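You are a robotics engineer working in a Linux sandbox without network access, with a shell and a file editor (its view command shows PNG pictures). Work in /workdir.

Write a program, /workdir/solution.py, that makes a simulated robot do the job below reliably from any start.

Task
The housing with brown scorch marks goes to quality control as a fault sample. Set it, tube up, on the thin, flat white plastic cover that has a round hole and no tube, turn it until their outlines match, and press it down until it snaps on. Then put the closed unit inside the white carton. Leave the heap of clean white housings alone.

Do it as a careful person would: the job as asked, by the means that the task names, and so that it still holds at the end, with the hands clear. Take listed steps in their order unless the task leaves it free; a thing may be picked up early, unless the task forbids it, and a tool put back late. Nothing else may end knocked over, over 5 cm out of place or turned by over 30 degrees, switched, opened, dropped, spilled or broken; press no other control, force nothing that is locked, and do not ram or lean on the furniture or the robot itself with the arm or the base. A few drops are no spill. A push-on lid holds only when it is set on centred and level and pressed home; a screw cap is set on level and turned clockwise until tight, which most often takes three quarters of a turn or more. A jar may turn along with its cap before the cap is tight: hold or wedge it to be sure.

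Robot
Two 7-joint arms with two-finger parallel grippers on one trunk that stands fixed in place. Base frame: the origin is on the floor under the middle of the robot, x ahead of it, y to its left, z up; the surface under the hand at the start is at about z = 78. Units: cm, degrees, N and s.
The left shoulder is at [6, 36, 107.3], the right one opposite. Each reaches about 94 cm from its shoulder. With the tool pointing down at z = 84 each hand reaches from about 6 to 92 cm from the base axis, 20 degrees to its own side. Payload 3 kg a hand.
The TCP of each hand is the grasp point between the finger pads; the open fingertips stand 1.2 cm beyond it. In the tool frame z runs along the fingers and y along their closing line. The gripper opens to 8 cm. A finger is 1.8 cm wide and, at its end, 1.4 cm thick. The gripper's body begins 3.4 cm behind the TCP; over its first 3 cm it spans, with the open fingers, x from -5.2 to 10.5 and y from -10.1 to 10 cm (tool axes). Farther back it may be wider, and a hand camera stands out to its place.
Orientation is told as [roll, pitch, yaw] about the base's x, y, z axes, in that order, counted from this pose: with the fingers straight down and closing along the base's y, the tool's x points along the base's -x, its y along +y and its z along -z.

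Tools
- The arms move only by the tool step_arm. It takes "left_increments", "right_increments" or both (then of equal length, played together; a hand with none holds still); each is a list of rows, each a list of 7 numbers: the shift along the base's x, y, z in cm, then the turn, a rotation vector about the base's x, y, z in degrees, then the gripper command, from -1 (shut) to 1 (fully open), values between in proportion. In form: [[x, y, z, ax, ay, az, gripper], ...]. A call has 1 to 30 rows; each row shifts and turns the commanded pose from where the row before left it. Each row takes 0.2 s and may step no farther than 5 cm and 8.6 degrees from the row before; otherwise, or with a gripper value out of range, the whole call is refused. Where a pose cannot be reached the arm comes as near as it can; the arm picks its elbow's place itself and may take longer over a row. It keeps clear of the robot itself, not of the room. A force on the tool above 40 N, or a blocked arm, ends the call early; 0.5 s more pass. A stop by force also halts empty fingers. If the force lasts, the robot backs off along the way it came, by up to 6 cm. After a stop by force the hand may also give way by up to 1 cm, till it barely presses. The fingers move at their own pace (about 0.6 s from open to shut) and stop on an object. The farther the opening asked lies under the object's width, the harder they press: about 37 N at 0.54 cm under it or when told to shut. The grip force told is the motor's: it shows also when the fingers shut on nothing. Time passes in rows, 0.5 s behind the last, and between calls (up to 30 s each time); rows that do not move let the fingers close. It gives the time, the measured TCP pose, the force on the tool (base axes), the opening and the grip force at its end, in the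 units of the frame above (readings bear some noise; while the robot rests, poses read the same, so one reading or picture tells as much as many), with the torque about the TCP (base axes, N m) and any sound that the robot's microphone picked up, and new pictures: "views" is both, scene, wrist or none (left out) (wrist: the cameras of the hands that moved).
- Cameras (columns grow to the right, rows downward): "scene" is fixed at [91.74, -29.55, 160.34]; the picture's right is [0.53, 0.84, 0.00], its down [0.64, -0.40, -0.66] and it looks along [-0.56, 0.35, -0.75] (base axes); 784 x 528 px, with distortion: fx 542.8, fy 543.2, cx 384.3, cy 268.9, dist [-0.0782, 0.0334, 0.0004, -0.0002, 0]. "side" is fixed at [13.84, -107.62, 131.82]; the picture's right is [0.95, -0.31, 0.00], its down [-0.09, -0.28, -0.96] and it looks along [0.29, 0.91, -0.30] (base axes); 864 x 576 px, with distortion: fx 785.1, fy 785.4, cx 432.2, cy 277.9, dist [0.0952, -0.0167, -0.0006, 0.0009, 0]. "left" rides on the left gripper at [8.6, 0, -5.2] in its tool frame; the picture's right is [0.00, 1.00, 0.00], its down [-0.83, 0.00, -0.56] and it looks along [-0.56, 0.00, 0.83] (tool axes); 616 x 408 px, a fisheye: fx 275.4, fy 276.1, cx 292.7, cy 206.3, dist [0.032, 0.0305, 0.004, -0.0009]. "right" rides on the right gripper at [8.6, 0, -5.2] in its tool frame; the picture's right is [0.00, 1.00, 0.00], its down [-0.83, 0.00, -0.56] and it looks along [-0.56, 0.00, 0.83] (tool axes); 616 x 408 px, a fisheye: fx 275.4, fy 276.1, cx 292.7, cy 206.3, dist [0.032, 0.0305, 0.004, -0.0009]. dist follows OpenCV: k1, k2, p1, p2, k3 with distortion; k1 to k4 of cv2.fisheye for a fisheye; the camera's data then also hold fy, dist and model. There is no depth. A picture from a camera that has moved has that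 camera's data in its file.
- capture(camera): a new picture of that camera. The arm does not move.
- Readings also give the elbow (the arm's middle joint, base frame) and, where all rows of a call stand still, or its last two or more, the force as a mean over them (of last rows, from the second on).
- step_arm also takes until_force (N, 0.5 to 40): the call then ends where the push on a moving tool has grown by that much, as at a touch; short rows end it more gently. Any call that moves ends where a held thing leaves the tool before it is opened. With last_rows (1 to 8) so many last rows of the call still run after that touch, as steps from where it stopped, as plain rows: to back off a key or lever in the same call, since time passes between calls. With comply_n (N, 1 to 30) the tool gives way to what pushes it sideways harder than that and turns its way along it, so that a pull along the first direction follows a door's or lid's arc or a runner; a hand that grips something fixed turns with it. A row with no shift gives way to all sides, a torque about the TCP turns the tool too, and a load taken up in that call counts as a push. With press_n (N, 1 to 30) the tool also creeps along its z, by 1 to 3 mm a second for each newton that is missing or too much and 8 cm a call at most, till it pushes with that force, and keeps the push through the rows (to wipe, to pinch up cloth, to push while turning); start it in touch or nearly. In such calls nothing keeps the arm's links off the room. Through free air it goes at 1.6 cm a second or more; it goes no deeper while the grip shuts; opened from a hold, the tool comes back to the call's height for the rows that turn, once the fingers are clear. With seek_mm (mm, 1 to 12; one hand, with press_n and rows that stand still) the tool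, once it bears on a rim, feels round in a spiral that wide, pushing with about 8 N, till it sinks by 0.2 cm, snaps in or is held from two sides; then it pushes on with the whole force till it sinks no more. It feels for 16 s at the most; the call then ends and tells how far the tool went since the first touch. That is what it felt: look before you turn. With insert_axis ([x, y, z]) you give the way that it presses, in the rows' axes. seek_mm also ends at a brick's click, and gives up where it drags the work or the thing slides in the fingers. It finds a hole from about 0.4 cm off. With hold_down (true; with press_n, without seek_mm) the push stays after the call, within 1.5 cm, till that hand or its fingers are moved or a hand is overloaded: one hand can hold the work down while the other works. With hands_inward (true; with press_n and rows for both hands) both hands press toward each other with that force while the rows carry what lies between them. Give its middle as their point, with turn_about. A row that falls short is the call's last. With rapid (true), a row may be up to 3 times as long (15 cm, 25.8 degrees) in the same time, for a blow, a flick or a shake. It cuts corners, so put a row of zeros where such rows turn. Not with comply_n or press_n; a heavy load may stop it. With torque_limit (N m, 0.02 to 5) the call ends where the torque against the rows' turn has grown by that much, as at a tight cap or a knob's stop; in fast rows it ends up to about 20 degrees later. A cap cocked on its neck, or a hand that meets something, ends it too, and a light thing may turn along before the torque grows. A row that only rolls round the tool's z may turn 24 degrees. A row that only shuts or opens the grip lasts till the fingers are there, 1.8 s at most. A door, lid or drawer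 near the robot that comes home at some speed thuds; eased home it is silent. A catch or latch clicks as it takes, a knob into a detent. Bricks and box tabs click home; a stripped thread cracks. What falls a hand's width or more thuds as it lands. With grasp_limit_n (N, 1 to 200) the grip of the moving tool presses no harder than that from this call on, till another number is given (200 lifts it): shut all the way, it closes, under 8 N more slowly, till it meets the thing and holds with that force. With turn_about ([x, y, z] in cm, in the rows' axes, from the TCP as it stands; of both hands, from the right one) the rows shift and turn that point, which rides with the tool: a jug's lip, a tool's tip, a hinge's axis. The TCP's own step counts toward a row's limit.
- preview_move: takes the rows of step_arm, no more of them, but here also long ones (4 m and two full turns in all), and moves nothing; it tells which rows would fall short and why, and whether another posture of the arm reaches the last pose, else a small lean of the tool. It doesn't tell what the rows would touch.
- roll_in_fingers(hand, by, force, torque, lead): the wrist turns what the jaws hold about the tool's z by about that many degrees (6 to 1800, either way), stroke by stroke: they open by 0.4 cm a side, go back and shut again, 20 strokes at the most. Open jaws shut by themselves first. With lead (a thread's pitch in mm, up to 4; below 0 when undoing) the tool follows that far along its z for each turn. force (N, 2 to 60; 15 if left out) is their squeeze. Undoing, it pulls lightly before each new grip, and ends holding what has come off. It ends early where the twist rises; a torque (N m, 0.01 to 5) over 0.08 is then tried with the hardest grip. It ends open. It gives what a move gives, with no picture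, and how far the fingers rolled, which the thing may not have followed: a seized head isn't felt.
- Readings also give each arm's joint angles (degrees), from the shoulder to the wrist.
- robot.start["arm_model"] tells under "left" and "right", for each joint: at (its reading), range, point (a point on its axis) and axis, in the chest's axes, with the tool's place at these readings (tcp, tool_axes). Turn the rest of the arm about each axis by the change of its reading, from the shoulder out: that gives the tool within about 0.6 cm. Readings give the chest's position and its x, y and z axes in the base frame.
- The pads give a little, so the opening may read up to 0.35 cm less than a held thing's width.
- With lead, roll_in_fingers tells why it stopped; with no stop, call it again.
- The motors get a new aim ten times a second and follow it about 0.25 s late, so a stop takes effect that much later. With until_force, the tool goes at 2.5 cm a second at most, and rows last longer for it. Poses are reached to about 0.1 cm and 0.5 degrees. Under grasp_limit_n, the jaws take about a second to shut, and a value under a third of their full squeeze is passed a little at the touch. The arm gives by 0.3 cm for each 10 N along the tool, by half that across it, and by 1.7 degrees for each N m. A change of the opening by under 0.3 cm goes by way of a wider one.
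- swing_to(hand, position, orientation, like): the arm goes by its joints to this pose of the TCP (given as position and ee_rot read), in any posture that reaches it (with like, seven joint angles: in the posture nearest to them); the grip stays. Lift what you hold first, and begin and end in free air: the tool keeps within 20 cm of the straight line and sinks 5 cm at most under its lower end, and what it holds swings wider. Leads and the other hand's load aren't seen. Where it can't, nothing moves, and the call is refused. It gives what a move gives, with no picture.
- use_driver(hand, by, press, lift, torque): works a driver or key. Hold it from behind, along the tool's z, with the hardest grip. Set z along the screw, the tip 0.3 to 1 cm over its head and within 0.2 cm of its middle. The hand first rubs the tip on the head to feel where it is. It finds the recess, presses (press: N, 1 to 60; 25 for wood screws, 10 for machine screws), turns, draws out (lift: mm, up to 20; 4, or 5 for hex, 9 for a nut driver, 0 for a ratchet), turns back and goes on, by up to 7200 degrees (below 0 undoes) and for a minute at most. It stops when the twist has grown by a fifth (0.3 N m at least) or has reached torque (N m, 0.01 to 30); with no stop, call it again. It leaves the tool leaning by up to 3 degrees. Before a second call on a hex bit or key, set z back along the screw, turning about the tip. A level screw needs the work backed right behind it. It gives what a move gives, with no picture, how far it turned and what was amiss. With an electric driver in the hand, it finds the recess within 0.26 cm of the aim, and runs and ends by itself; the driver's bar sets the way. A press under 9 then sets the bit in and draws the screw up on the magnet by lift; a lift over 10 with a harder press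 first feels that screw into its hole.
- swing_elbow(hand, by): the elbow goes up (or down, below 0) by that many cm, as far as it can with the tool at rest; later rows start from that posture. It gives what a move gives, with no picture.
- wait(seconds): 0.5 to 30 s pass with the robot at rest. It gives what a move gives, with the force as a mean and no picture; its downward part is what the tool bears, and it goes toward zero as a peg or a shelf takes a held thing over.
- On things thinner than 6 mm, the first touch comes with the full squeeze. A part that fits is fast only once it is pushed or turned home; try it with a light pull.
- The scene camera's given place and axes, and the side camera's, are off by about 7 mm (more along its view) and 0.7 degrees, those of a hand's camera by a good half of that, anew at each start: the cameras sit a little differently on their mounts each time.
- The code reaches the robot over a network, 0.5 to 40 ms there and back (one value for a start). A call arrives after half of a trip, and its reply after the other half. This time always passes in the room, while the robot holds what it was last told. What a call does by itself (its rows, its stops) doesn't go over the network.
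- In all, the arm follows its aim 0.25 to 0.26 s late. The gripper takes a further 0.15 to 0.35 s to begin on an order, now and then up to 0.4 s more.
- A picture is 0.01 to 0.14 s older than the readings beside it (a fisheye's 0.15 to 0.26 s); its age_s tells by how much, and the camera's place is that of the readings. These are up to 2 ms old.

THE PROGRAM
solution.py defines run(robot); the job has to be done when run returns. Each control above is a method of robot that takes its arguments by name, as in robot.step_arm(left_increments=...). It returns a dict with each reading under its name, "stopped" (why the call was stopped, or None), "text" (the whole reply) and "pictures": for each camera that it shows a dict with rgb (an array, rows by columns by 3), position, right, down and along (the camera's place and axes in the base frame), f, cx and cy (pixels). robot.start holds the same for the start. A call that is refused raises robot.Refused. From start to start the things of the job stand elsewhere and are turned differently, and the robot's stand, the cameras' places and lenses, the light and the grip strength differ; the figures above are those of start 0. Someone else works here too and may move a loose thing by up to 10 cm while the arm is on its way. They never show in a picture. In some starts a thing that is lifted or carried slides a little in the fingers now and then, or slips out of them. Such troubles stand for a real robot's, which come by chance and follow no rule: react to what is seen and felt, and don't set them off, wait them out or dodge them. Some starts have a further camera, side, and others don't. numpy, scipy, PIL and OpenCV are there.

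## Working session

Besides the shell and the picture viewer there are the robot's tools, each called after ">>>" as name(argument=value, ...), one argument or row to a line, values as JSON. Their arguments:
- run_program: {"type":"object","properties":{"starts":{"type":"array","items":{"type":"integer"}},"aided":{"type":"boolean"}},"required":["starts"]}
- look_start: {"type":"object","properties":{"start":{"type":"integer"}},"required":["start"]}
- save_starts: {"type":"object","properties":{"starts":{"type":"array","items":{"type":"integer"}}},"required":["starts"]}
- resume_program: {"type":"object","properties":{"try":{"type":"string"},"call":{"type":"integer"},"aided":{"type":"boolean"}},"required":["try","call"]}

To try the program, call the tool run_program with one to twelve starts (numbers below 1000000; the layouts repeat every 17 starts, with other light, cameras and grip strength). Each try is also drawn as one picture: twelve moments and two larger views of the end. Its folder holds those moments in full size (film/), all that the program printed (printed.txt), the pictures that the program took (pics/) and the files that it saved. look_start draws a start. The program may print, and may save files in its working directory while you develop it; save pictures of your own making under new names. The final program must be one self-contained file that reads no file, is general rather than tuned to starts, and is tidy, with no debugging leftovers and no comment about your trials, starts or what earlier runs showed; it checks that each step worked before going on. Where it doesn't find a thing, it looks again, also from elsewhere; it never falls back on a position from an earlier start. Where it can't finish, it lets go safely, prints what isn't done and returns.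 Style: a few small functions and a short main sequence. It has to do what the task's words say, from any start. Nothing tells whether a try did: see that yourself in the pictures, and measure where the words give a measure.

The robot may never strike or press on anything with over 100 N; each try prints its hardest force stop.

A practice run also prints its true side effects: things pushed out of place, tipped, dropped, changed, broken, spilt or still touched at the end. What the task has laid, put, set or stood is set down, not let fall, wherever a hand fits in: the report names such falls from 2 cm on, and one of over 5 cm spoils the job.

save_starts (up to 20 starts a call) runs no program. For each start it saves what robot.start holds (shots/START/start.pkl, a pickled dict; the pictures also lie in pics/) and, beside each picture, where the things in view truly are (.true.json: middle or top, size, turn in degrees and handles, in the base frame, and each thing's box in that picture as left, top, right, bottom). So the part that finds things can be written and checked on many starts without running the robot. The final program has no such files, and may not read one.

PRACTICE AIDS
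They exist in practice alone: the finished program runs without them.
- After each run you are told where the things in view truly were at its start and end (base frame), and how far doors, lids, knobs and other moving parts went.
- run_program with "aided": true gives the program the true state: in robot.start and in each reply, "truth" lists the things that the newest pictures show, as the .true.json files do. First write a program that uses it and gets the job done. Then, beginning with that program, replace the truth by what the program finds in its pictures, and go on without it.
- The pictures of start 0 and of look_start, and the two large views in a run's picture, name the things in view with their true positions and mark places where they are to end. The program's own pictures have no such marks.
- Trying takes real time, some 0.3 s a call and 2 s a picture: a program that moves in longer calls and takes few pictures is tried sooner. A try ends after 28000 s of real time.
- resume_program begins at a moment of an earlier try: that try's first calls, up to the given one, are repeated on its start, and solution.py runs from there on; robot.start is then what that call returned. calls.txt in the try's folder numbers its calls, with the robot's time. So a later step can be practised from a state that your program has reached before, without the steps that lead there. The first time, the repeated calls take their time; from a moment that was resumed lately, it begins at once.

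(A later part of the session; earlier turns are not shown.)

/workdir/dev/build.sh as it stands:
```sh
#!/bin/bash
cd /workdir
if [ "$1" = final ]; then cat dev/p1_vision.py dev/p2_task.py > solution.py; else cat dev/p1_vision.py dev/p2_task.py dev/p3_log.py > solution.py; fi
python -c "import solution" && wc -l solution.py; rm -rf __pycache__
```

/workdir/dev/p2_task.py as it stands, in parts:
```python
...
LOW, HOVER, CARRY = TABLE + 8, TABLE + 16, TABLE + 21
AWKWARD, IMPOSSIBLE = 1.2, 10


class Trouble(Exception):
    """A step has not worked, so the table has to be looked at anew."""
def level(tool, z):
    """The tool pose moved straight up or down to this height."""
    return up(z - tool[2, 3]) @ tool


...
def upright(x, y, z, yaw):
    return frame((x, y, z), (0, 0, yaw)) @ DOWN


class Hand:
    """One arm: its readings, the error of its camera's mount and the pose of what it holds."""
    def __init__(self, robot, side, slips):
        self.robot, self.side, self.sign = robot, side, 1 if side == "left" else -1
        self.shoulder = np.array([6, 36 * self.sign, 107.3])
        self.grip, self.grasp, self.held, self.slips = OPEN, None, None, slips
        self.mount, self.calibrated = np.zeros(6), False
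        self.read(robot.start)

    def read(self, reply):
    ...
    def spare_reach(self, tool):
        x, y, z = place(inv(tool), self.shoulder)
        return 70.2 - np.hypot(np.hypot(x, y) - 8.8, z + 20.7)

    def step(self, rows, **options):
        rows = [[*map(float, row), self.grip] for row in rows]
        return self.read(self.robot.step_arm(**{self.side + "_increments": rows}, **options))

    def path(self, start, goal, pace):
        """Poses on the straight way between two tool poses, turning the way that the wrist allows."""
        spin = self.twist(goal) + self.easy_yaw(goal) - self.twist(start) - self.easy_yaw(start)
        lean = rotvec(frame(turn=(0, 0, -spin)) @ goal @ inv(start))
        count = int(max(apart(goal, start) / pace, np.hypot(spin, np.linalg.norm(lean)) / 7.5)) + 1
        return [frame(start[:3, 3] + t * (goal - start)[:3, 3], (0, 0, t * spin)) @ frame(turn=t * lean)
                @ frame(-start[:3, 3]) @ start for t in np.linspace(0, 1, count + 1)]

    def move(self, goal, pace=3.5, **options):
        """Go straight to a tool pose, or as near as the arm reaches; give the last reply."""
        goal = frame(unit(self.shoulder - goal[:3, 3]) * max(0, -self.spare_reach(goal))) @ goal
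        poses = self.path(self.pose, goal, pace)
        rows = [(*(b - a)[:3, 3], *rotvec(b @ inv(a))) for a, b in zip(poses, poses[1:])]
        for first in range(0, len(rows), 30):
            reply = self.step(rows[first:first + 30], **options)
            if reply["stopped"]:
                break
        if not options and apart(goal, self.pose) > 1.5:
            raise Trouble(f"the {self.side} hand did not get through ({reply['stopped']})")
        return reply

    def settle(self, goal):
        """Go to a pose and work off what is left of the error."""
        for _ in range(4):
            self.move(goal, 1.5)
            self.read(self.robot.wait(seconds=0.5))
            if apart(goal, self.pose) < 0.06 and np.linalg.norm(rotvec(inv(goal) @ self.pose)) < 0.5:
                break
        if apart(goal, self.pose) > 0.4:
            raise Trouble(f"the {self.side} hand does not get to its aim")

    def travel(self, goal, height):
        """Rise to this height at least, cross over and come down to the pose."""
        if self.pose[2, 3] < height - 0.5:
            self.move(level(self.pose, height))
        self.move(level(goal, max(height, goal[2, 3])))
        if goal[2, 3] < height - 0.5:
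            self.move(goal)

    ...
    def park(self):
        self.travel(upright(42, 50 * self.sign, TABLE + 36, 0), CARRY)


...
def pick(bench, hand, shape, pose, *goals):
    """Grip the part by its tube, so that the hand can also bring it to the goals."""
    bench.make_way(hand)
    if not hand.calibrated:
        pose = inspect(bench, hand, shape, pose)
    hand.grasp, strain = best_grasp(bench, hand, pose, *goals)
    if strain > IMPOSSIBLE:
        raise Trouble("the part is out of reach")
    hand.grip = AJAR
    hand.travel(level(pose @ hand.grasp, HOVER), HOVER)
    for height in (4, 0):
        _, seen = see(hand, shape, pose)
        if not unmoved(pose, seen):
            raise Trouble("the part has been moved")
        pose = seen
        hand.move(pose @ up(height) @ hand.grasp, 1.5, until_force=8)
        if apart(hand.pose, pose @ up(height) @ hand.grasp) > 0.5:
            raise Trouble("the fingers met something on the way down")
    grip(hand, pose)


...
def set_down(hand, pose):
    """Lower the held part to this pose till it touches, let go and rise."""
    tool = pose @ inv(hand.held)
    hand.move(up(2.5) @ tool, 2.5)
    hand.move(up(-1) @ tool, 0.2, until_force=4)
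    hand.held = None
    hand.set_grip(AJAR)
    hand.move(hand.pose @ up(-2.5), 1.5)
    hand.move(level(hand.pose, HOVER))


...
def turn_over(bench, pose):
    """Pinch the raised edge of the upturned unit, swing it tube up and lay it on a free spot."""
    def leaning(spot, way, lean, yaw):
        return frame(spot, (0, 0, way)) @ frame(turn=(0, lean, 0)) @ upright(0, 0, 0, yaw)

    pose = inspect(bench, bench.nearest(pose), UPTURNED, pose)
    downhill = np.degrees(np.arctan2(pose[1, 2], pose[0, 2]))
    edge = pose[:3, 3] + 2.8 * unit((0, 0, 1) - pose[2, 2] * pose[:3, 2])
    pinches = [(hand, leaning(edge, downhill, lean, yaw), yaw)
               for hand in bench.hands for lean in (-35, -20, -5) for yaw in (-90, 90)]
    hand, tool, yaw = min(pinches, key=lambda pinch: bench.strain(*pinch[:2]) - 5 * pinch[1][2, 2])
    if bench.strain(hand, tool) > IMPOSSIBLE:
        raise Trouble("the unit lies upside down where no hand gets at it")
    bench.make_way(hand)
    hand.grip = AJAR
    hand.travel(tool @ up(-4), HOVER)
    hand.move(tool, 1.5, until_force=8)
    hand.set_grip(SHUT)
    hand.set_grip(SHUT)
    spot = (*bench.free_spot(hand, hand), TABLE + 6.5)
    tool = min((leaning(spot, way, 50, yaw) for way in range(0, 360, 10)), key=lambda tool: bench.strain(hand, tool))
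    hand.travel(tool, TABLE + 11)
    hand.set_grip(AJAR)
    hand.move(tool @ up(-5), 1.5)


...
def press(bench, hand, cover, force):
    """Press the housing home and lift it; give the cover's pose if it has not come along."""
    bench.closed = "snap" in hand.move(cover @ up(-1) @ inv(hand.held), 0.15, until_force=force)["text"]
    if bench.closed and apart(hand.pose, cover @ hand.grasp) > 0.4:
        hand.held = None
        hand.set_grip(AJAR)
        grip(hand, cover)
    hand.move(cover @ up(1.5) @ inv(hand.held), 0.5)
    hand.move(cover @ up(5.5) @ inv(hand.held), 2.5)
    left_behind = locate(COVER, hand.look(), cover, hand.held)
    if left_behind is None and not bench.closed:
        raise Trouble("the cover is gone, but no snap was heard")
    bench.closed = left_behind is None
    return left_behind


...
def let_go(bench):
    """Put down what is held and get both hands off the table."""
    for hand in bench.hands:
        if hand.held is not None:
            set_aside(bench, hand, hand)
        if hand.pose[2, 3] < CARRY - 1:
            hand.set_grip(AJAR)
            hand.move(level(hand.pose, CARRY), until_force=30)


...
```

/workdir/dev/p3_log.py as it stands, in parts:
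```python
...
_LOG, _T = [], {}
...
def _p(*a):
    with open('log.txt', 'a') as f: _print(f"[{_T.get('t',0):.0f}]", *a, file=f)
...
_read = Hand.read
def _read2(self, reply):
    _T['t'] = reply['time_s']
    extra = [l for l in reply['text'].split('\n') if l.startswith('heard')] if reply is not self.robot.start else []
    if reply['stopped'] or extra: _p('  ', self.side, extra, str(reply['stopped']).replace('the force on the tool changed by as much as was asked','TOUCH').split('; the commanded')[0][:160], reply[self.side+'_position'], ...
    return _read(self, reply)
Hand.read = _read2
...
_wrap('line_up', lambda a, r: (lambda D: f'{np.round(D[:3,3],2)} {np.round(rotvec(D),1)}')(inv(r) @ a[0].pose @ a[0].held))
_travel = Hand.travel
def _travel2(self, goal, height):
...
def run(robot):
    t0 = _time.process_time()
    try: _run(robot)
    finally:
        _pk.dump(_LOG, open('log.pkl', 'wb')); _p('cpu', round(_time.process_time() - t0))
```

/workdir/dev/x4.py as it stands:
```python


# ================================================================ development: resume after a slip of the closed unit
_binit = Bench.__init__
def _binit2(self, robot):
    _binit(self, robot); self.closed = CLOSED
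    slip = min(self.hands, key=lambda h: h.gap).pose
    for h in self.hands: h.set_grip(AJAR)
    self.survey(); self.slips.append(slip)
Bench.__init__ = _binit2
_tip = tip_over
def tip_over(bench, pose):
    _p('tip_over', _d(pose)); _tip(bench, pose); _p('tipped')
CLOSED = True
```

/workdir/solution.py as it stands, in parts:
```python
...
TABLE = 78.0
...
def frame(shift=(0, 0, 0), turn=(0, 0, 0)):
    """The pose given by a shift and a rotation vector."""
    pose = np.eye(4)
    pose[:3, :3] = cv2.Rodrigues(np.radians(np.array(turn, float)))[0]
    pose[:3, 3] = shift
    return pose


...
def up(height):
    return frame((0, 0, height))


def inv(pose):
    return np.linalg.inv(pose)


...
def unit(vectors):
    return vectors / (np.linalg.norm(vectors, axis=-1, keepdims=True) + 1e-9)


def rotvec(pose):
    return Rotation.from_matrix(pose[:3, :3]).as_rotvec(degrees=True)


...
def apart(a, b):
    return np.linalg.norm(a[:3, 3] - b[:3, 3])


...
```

```bash
cd /workdir; tail -22 runs/023_start0/log.txt | head -9| cut -c1-170; echo; sed -n '/turn_over/,$p' runs/023_start26/log.txt | grep -v None$ | cut -c1-170 | head -44; ls runs/023_start26/pics | tail -3
```

```text
[132] place_in_carton right strain 0.27 (-2.50,2.00,1.87) y12.0 l12.8 wall 2.7
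[136] place_in_carton right strain 0.27 (-2.50,2.00,1.87) y12.0 l12.8 wall 2.7
[136]   carry 21.0 right [ 68. -15. 100.] turn 2
[140] FALL pack_unit [68.24, -14.55, 97.07] [-127.4, -7.1, 101.9] stopped in row 15 (right hand): the arm was blocked; the commanded pose is now the measured one
[151] ## Setback: the tube is not between the fingers.
[152] ## Setback: the right hand did not get through (None).
[153] ## Setback: the right hand did not get through (None).
[154] ## Setback: the right hand did not get through (None).
[154] ## Setback: the right hand did not get through (None).

[552] FALL: turn_over (79.22,-22.57,81.59) y2.8 l42.5
[584] v35 r upturned (79.27,-22.45,81.31) y6.4 l40.4 0.70
[584] inspect [ 0.31  0.28 -0.74 -0.29  0.29  0.15] (79.27,-22.45,81.31) y6.4 l40.4
[606] FALL: tipped
[606] ## Setback: the unit lay upside down.
[618] v36 r carton (37.57,25.64,78.04) y-56.1 l0.1 0.78
[618] v36 r unit (69.36,-19.85,80.55) y113.0 l17.9 0.49
[618] best_grasp left strain 0.32 lean 10 twist [34] reach [2]
[647] v37 l unit (69.54,-19.64,79.65) y114.2 l12.7 0.75
[647] inspect [-0.08  0.22 -0.07  0.09  0.12  0.09] (69.54,-19.64,79.65) y114.2 l12.7
[647] best_grasp left strain 0.43 lean 32 twist [33] reach [2]
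[647] best_grasp left strain 0.43 lean 32 twist [33] reach [2]
[654] v38 l unit (69.66,-19.69,79.66) y114.2 l12.6 0.86
[661] v39 l unit (69.65,-19.68,79.64) y114.1 l12.5 0.75
[674] pick gap 2.44
[674] place_in_carton left strain 0.50 (0.00,0.00,1.87) y126.0 l12.8 wall 1.8
[674]   carry 8.0 left [54.  1. 86.] turn -27
[678]   carry 21.0 left [54.  1. 99.] turn -24
[681]   carry 21.0 left [37. 25. 99.] turn -17
[685] v40 l carton (37.78,25.94,77.89) y-56.6 l0.1 0.63
[685] place_in_carton left strain 0.50 (0.00,0.00,1.87) y126.0 l12.8 wall 1.8
[694]    left [] stopped in row 15 (left hand): TOUCH [37.0, 25.56, 82.82] [-0.4, -0.9, -0.1] 2.44
[698] ## Setback: the left hand did not get through (None).
[710] v41 r carton (37.59,25.63,78.03) y-56.0 l0.1 0.78
[710] v41 r unit None 
[734] v42 l unit (37.72,25.96,79.66) y68.2 l12.8 0.56
[734] best_grasp left strain 0.35 lean 10 twist [-39] reach [49]
[740] v43 l unit (37.65,25.97,79.77) y69.8 l12.7 0.65
[740] inspect [-0.08  0.22 -0.07  0.09  0.12  0.09] (37.65,25.97,79.77) y69.8 l12.7
[740] best_grasp left strain 0.41 lean 10 twist [-38] reach [49]
[740] best_grasp left strain 0.41 lean 10 twist [-38] reach [49]
[740] best_grasp left strain 0.41 lean 10 twist [-38] reach [49]
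[746] v44 l unit (37.65,25.96,79.77) y69.9 l12.7 0.66
[752] v45 l unit (37.64,25.94,79.78) y69.8 l12.5 0.69
[767] pick gap 2.47
[767] place_in_carton left strain 0.23 (-2.50,-2.00,1.87) y96.0 l12.8 wall 3.2
[767]   carry 8.0 left [37. 26. 86.] turn 0
[770]   carry 8.0 left [34. 27. 99.] turn -30
[772] v46 l carton (37.78,25.98,77.85) y-56.8 l0.1 0.67
[772] place_in_carton left strain 0.23 (-2.50,-2.00,1.87) y96.0 l12.8 wall 3.2
[777] ## Setback: the left hand did not get through (None).
[778]   carry 21.0 left [36. 56. 86.] turn 18
[783] ## Setback: the left hand did not get through (None).
[784]   carry 8.0 left [36. 56. 86.] turn 0
412_right.png
421_right.json
421_right.png
```

View /workdir/runs/023_start26/film.png

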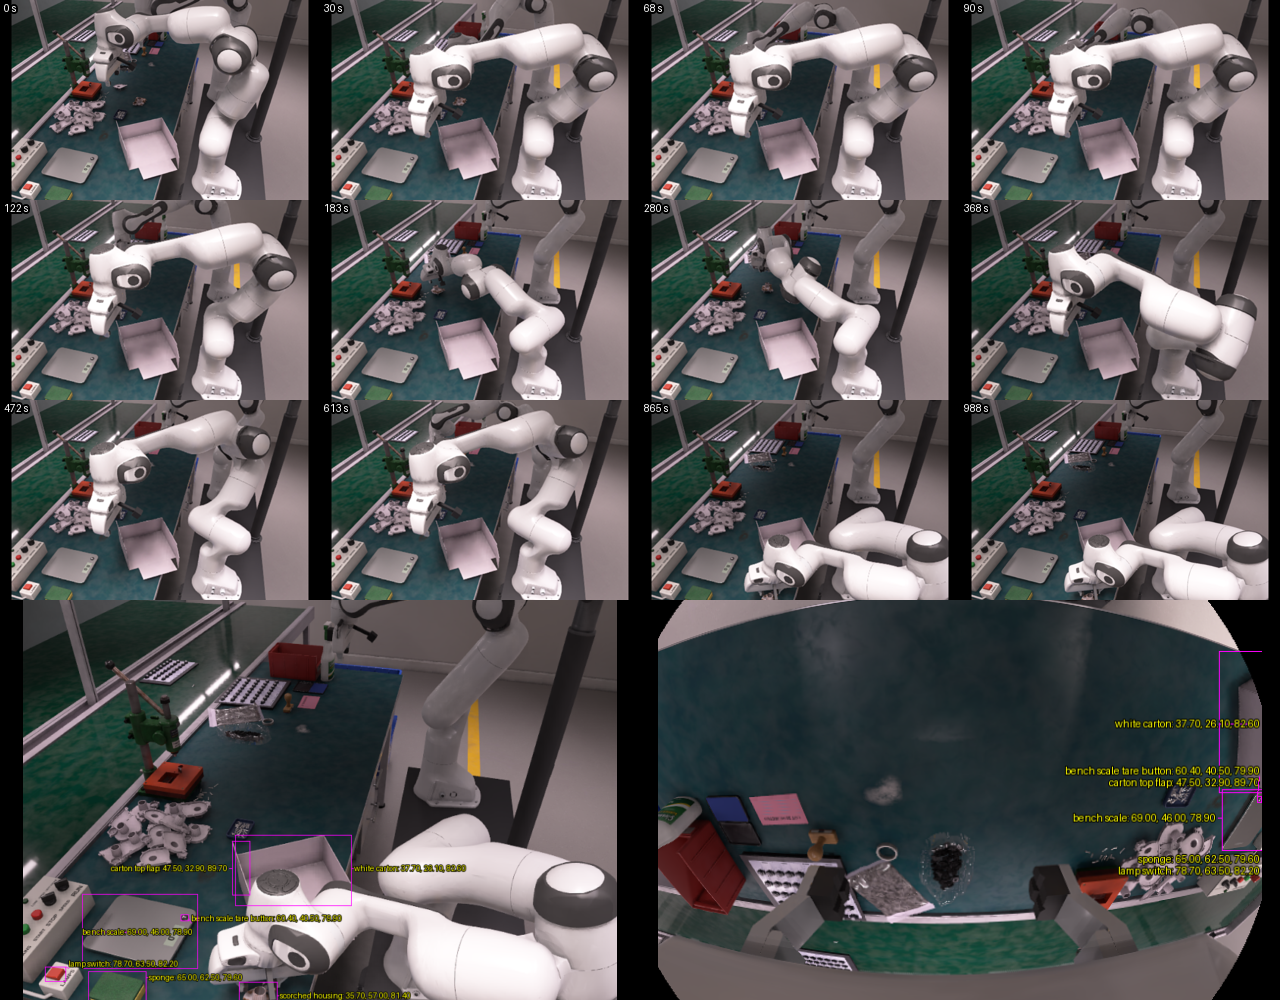

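```bash
cd /workdir; python - <<'E'
p='dev/p2_task.py'; s=open(p).read()
def rep(a,b):
    global s
    assert s.count(a)==1,(a,s.count(a)); s=s.replace(a,b)
old=s[s.index('    def move(self'):s.index('    def settle')]
rep(old,'''    def follow(self, goal, pace, **options):
        poses = self.path(self.pose, goal, pace)
        rows = [(*(b - a)[:3, 3], *rotvec(b @ inv(a))) for a, b in zip(poses, poses[1:])]
        for first in range(0, len(rows), 30):
            reply = self.step(rows[first:first + 30], **options)
            if reply["stopped"]:
                break
        return reply

    def move(self, goal, pace=3.5):
        """Go straight to a tool pose, or as near as the arm reaches; a cramped arm changes its posture."""
        goal = frame(unit(self.shoulder - goal[:3, 3]) * max(0, -self.spare_reach(goal))) @ goal
        for _ in range(2):
            stopped = self.follow(goal, pace)["stopped"]
            if apart(goal, self.pose) < 1.5:
                return
            if stopped:
                raise Trouble(f"the {self.side} hand was {stopped}")
            self.read(self.robot.swing_elbow(hand=self.side, by=40))
        if self.held is None and self.pose[2, 3] > CARRY - 1:
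            self.read(self.robot.swing_to(hand=self.side, position=self.parking, orientation=[0, 0, 0], like=EASY_JOINTS))
        raise Trouble(f"the {self.side} arm does not get through")

    def feel(self, goal, pace, force):
        """Go toward a tool pose till the push has grown by this force; give the reply's text."""
        return self.follow(goal, pace, until_force=force)["text"]

''')
rep('''        self.shoulder = np.array([6, 36 * self.sign, 107.3])
''','''        self.shoulder, self.parking = np.array([6, 36 * self.sign, 107.3]), [42, 50 * self.sign, TABLE + 36]
''')
rep('self.travel(upright(42, 50 * self.sign, TABLE + 36, 0), CARRY)','self.travel(upright(*self.parking, 0), CARRY)')
rep('AWKWARD, IMPOSSIBLE = 1.2, 10\n','AWKWARD, IMPOSSIBLE = 1.2, 10\nEASY_JOINTS = [0, 0, 0, 110, 0, 70, 0]\n')
rep('hand.move(pose @ up(height) @ hand.grasp, 1.5, until_force=8)','hand.feel(pose @ up(height) @ hand.grasp, 1.5, 8)')
rep('hand.move(up(-1) @ tool, 0.2, until_force=4)','hand.feel(up(-1) @ tool, 0.2, 4)')
rep('hand.move(tool, 1.5, until_force=8)','hand.feel(tool, 1.5, 8)')
rep('"snap" in hand.move(cover @ up(-1) @ inv(hand.held), 0.15, until_force=force)["text"]','"snap" in hand.feel(cover @ up(-1) @ inv(hand.held), 0.15, force)')
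rep('hand.move(level(hand.pose, CARRY), until_force=30)','hand.feel(level(hand.pose, CARRY), 3.5, 30)')
open(p,'w').write(s)
p='dev/p3_log.py'; s=open(p).read()
s=s.replace("    return _read(self, reply)","    _T[self.side] = (reply[self.side+'_joint angles'], reply[self.side+'_elbow']); _T['low'] = min(_T.get('low', 999), reply[self.side+'_elbow'][2])\n    return _read(self, reply)")
s=s.replace("_travel = Hand.travel","""_follow = Hand.follow
def _follow2(self, goal, pace, **o):
    r = _follow(self, goal, pace, **o)
    if not r['stopped'] and apart(goal, self.pose) > 1: _p('FALL short', self.side, np.round(goal[:3,3]), np.round(self.pose[:3,3]), *_T[self.side])
    return r
Hand.follow = _follow2
_travel = Hand.travel""").replace("_p('cpu',","_p('lowest elbow', _T['low'], 'cpu',")
open(p,'w').write(s)
E
grep -n "until_force" dev/p2_task.py; sed -i 's/tip_over/turn_over/g' dev/x4.py
sed -i 's/    self.survey(); self.slips.append(slip)/    any(attempt(robot, self, Bench.survey) for _ in range(3)); self.slips.append(slip)/' dev/x4.py
dev/build.sh; cat dev/x4.py >> solution.py; grep -n " 15[0-3]\.[0-9] s" runs/023_start0/calls.txt; grep -n " 69[5-9]\.[0-9] s" runs/023_start26/calls.txt
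```

```text
99:        return self.follow(goal, pace, until_force=force)["text"]
1073 solution.py
87:87 150.6 s step_arm
88:88 152.1 s step_arm
89:89 152.8 s step_arm
90:90 153.6 s step_arm
256:256 695.4 s step_arm
257:257 696.4 s step_arm
258:258 697.6 s step_arm
259:259 698.7 s step_arm
```

>>> resume_program(
  try="023_start0",
  call=88,
)

```text
start 0: the program ran to its end; ended at 299 s after 87 calls; force stops 0; side effects: none; picture: runs/024_start0/film.png
truly, at the start (base frame, cm): plastic cover middle [53.3, -19.9, 78.9], turned 12.0 degrees; white carton middle [50.3, 16.2, 82.6], turned -9.0 degrees; carton top flap middle [51.9, 28.0, 89.7], turned to -6.0 degrees (shut 90.0, open -6.0); pin dish middle [75.0, 10.0, 78.7], turned -90.0 degrees; scorched housing middle [68.0, -5.3, 79.7], turned -90.0 degrees; carton side flap middle [35.2, 7.6, 82.1], turned to 14.0 degrees (shut 90.0, open 14.0); carton end flap middle [35.9, 17.6, 79.1], turned to 11.0 degrees (shut 90.0, open 12.0); plastic housing middle [86.8, 14.9, 79.7], turned -81.0 degrees; plastic housing middle [89.9, 23.2, 80.2], turned -56.0 degrees; plastic housing middle [92.5, 14.2, 81.8], turned 3.0 degrees; plastic housing middle [90.5, 6.5, 79.7], turned 30.0 degrees; bench scale tare button middle [75.4, 45.5, 79.9], slid to -0.0 (shut 0.0, open 0.2); plastic housing middle [92.3, 29.5, 79.7], turned -150.0 degrees
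truly, at the end (base frame, cm): plastic cover middle [47.1, 17.3, 79.1], turned 136.0 degrees; white carton middle [50.3, 16.2, 82.6], turned -9.0 degrees; carton top flap middle [51.9, 28.0, 89.7], turned to -6.0 degrees (shut 90.0, open -6.0); scorched housing middle [47.5, 16.3, 81.6], turned 136.0 degrees; carton side flap middle [35.2, 7.6, 82.1], turned to 14.0 degrees (shut 90.0, open 14.0); carton end flap middle [35.9, 17.6, 79.1], turned to 10.9 degrees (shut 90.0, open 12.0); steel pin middle [73.4, 12.6, 78.6], turned 57.0 degrees; steel pin middle [73.3, 10.6, 78.6], turned -131.0 degrees; steel pin middle [73.7, 11.1, 78.6], turned -159.0 degrees; steel pin middle [73.6, 9.7, 78.6], turned 87.0 degrees; steel pin middle [73.4, 7.8, 78.6], turned 7.0 degrees; steel pin middle [74.7, 11.9, 78.9], turned 166.0 degrees; steel pin middle [74.6, 12.6, 78.6], turned 13.0 degrees; steel pin middle [73.8, 7.9, 78.6], turned 2.0 degrees; steel pin middle [74.9, 10.4, 78.8], turned 151.0 degrees; steel pin middle [75.0, 10.6, 78.6], turned -146.0 degrees
truly, parts that move: carton top flap turns from 90 (shut) to -6 (open) degrees: -6 at the start, -6 to -6 on the way, -6 at the end; carton side flap turns from 90 (shut) to 14 (open) degrees: 14 at the start, 14 to 14 on the way, 14 at the end; carton end flap turns from 90 (shut) to 12 (open) degrees: 11 at the start, 10.9 to 11 on the way, 10.9 at the end; bench scale tare button slides from 0 (shut) to 2 (open) mm: -0 at the start, -0 to -0 on the way, -0 at the end; press ram slides from -1 (shut) to 47 (open) mm: -0 at the start, -0 to -0 on the way, -0 at the end
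Setback: the right arm does not get through.
Done: the closed unit lies in the carton.
```

>>> resume_program(
  try="023_start26",
  call=258,
)

```text
start 26: the program ran to its end; ended at 794 s after 60 calls; force stops 0; side effects: none; picture: runs/025_start26/film.png
truly, at the start (base frame, cm): plastic cover middle [71.2, -22.6, 78.9], turned 160.0 degrees; white carton middle [37.7, 26.1, 82.6], turned -56.0 degrees; carton top flap middle [47.5, 32.9, 89.7], turned to -6.0 degrees (shut 90.0, open -6.0); scorched housing middle [53.0, -10.3, 79.7], turned -90.0 degrees; press ram middle [87.9, -12.0, 101.8], slid to -0.0 (shut -0.1, open 4.7); bench scale tare button middle [60.4, 40.5, 79.9], slid to -0.0 (shut 0.0, open 0.2); steel pin middle [58.4, 2.8, 78.6], turned 7.0 degrees; steel pin middle [61.5, 2.1, 78.8], turned 38.0 degrees; plastic housing middle [74.9, 18.2, 80.2], turned -56.0 degrees; steel pin middle [58.7, 6.1, 78.6], turned -159.0 degrees; steel pin middle [58.3, 5.6, 78.6], turned -131.0 degrees; steel pin middle [61.7, 3.9, 78.8], turned 41.0 degrees; steel pin middle [58.6, 4.7, 78.6], turned 87.0 degrees; plastic housing middle [77.3, 24.5, 79.7], turned -150.0 degrees; pin dish middle [60.0, 5.0, 78.7], turned -90.0 degrees
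truly, at the end (base frame, cm): plastic cover middle [37.5, 25.4, 79.1], turned -81.0 degrees; white carton middle [37.7, 26.1, 82.6], turned -56.0 degrees; carton top flap middle [47.5, 32.9, 89.7], turned to -6.0 degrees (shut 90.0, open -6.0); scorched housing middle [37.8, 26.4, 81.6], turned -80.0 degrees; carton side flap middle [21.1, 31.5, 82.1], turned to 14.0 degrees (shut 90.0, open 14.0); carton end flap middle [29.1, 37.7, 79.1], turned to 10.9 degrees (shut 90.0, open 12.0); bench scale tare button middle [60.4, 40.5, 79.9], slid to -0.0 (shut 0.0, open 0.2); steel pin middle [58.7, 6.1, 78.6], turned -159.0 degrees; steel pin middle [58.3, 5.6, 78.6], turned -131.0 degrees; steel pin middle [58.6, 4.7, 78.6], turned 87.0 degrees; pin dish middle [60.0, 5.0, 78.7], turned -90.0 degrees; steel pin middle [58.4, 2.8, 78.6], turned 7.0 degrees; steel pin middle [61.7, 3.9, 78.8], turned 41.0 degrees; steel pin middle [61.5, 2.1, 78.8], turned 38.0 degrees; bench scale middle [69.0, 46.0, 78.9], turned -90.0 degrees; plastic housing middle [74.9, 18.2, 80.2], turned -56.0 degrees
truly, parts that move: carton top flap turns from 90 (shut) to -6 (open) degrees: -6 at the start, -6 to -6 on the way, -6 at the end; press ram slides from -1 (shut) to 47 (open) mm: -0 at the start, -0 to -0 on the way, -0 at the end; bench scale tare button slides from 0 (shut) to 2 (open) mm: -0 at the start, -0 to -0 on the way, -0 at the end; carton end flap turns from 90 (shut) to 12 (open) degrees: 11 at the start, 10.9 to 11 on the way, 10.9 at the end; carton side flap turns from 90 (shut) to 14 (open) degrees: 14 at the start, 14 to 14 on the way, 14 at the end; press lever turns from 0 (shut) to 128 (open) degrees: -0 at the start, -0 to -0 on the way, -0 at the end; direction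 switch turns from 0 (shut) to 90 (open) degrees: 0 at the start, 0 to 0 on the way, 0 at the end; speed dial turns from 0 (shut) to 90 (open) degrees: 0 at the start, 0 to 0 on the way, 0 at the end
Done: the closed unit lies in the carton.
```

```bash
cd /workdir; grep -h "short\|Setback\|elbow\|set_down" runs/024_start0/log.txt runs/025_start26/log.txt | cut -c1-220; head -8 runs/025_start26/log.txt | cut -c1-150; cat dev/t2.py | head -40
```

```text
[155] FALL short right [ 60. -22. 124.] [ 68. -15. 102.] [54.2, 35.0, -44.1, 85.2, -163.2, -32.8, 91.3] [24.28, -20.92, 129.71]
[156] FALL short right [ 60. -22. 124.] [ 68. -15. 102.] [54.2, 35.0, -44.1, 85.1, -163.1, -32.8, 91.3] [24.28, -20.92, 129.71]
[162] ## Setback: the right arm does not get through.
[229] set_down (50.50,-20.00,79.67) y110.0 l12.8
[294] set_down (47.84,16.57,79.76) y136.2 l12.8
[299] lowest elbow 120.18 cpu 33
[702] FALL short left [37. 27. 99.] [37. 27. 92.] [-153.4, 25.6, 164.9, 173.7, 45.2, 24.4, -126.8] [1.35, 40.84, 139.26]
[789] set_down (37.79,26.05,79.83) y-80.4 l13.0
[794] lowest elbow 112.15 cpu 21
[702] FALL short left [37. 27. 99.] [37. 27. 92.] [-153.4, 25.6, 164.9, 173.7, 45.2, 24.4, -126.8] [1.35, 40.84, 139.26]
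[712] v0 r carton (37.21,24.82,77.28) y-55.9 l0.1 0.79
[720] v1 r carton (37.20,24.84,77.23) y-55.9 l0.1 0.79
[720] v1 r unit (70.03,-16.76,79.64) y-101.0 l12.9 0.53
[720] best_grasp left strain 0.30 lean 26 twist [46] reach [3]
[732] v2 l unit (70.84,-15.98,79.41) y-101.6 l13.0 0.87
[737] v3 l unit (70.77,-15.92,79.46) y-101.8 l12.9 0.82
[741] v4 l unit (70.69,-15.93,79.48) y-101.9 l12.6 0.82
from off import *
import p1_vision as V, json, glob
tiles=[]
def report(s,tag,v,tr):
    for nm,sh in (('scorched housing',HOUSING),('plastic cover',COVER),('white carton',CARTON)):
        if nm not in tr: continue
        c=np.array(tr[nm]['centre']); lp=likely_places(sh,v); t0=time.time()
        n=len(lp); rank=[i for i,p in enumerate(lp) if np.hypot(*(p-c[:2]))<(9 if sh is CARTON else 3.5)]
        p=locate(sh,v); vis=v.shows(c[None])[0]
        if p is None: res='none' if vis else '-'
        else:
            e=np.hypot(*(p[:2,3]-c[:2])); dy=(heading(p)-tr[nm]['yaw']+180)%360-180
            res=f'{v.agreement(sh,p):.2f}'+('' if e<2.3 and abs(dy)<5 else f' WRONG {e:.1f} {dy:.0f}')
        print(f' | {nm[-7:]} r{rank}/{n} {res}',end='')
    print()
for s in range(9):
    S={x['tag']:x for x in pickle.load(open(f'runs/007_start{s}/shots.pkl','rb'))}
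    tr={}
    for x in S.values(): tr.update({t['name']:t for t in x['r']['truth']})
    R,L=FakeHand(),FakeHand(); vr,vl=mkview(S['survey_right'],R),mkview(S['survey_left'],L)
    for tag,v in (('R',vr),('L',vl)):
        print(s,tag,end=''); report(s,tag,v,tr)
    tiles.append(np.dstack([bare_table([vr,vl]),bare_table([vr]),bare_table([vl])]).astype(np.uint8)*255)
sheet([cv2.resize(t,None,fx=1.5,fy=1.5) for t in tiles],'/tmp/a.png',3)
```

```bash
cd /workdir; dev/build.sh
```

```text
1073 solution.py
```

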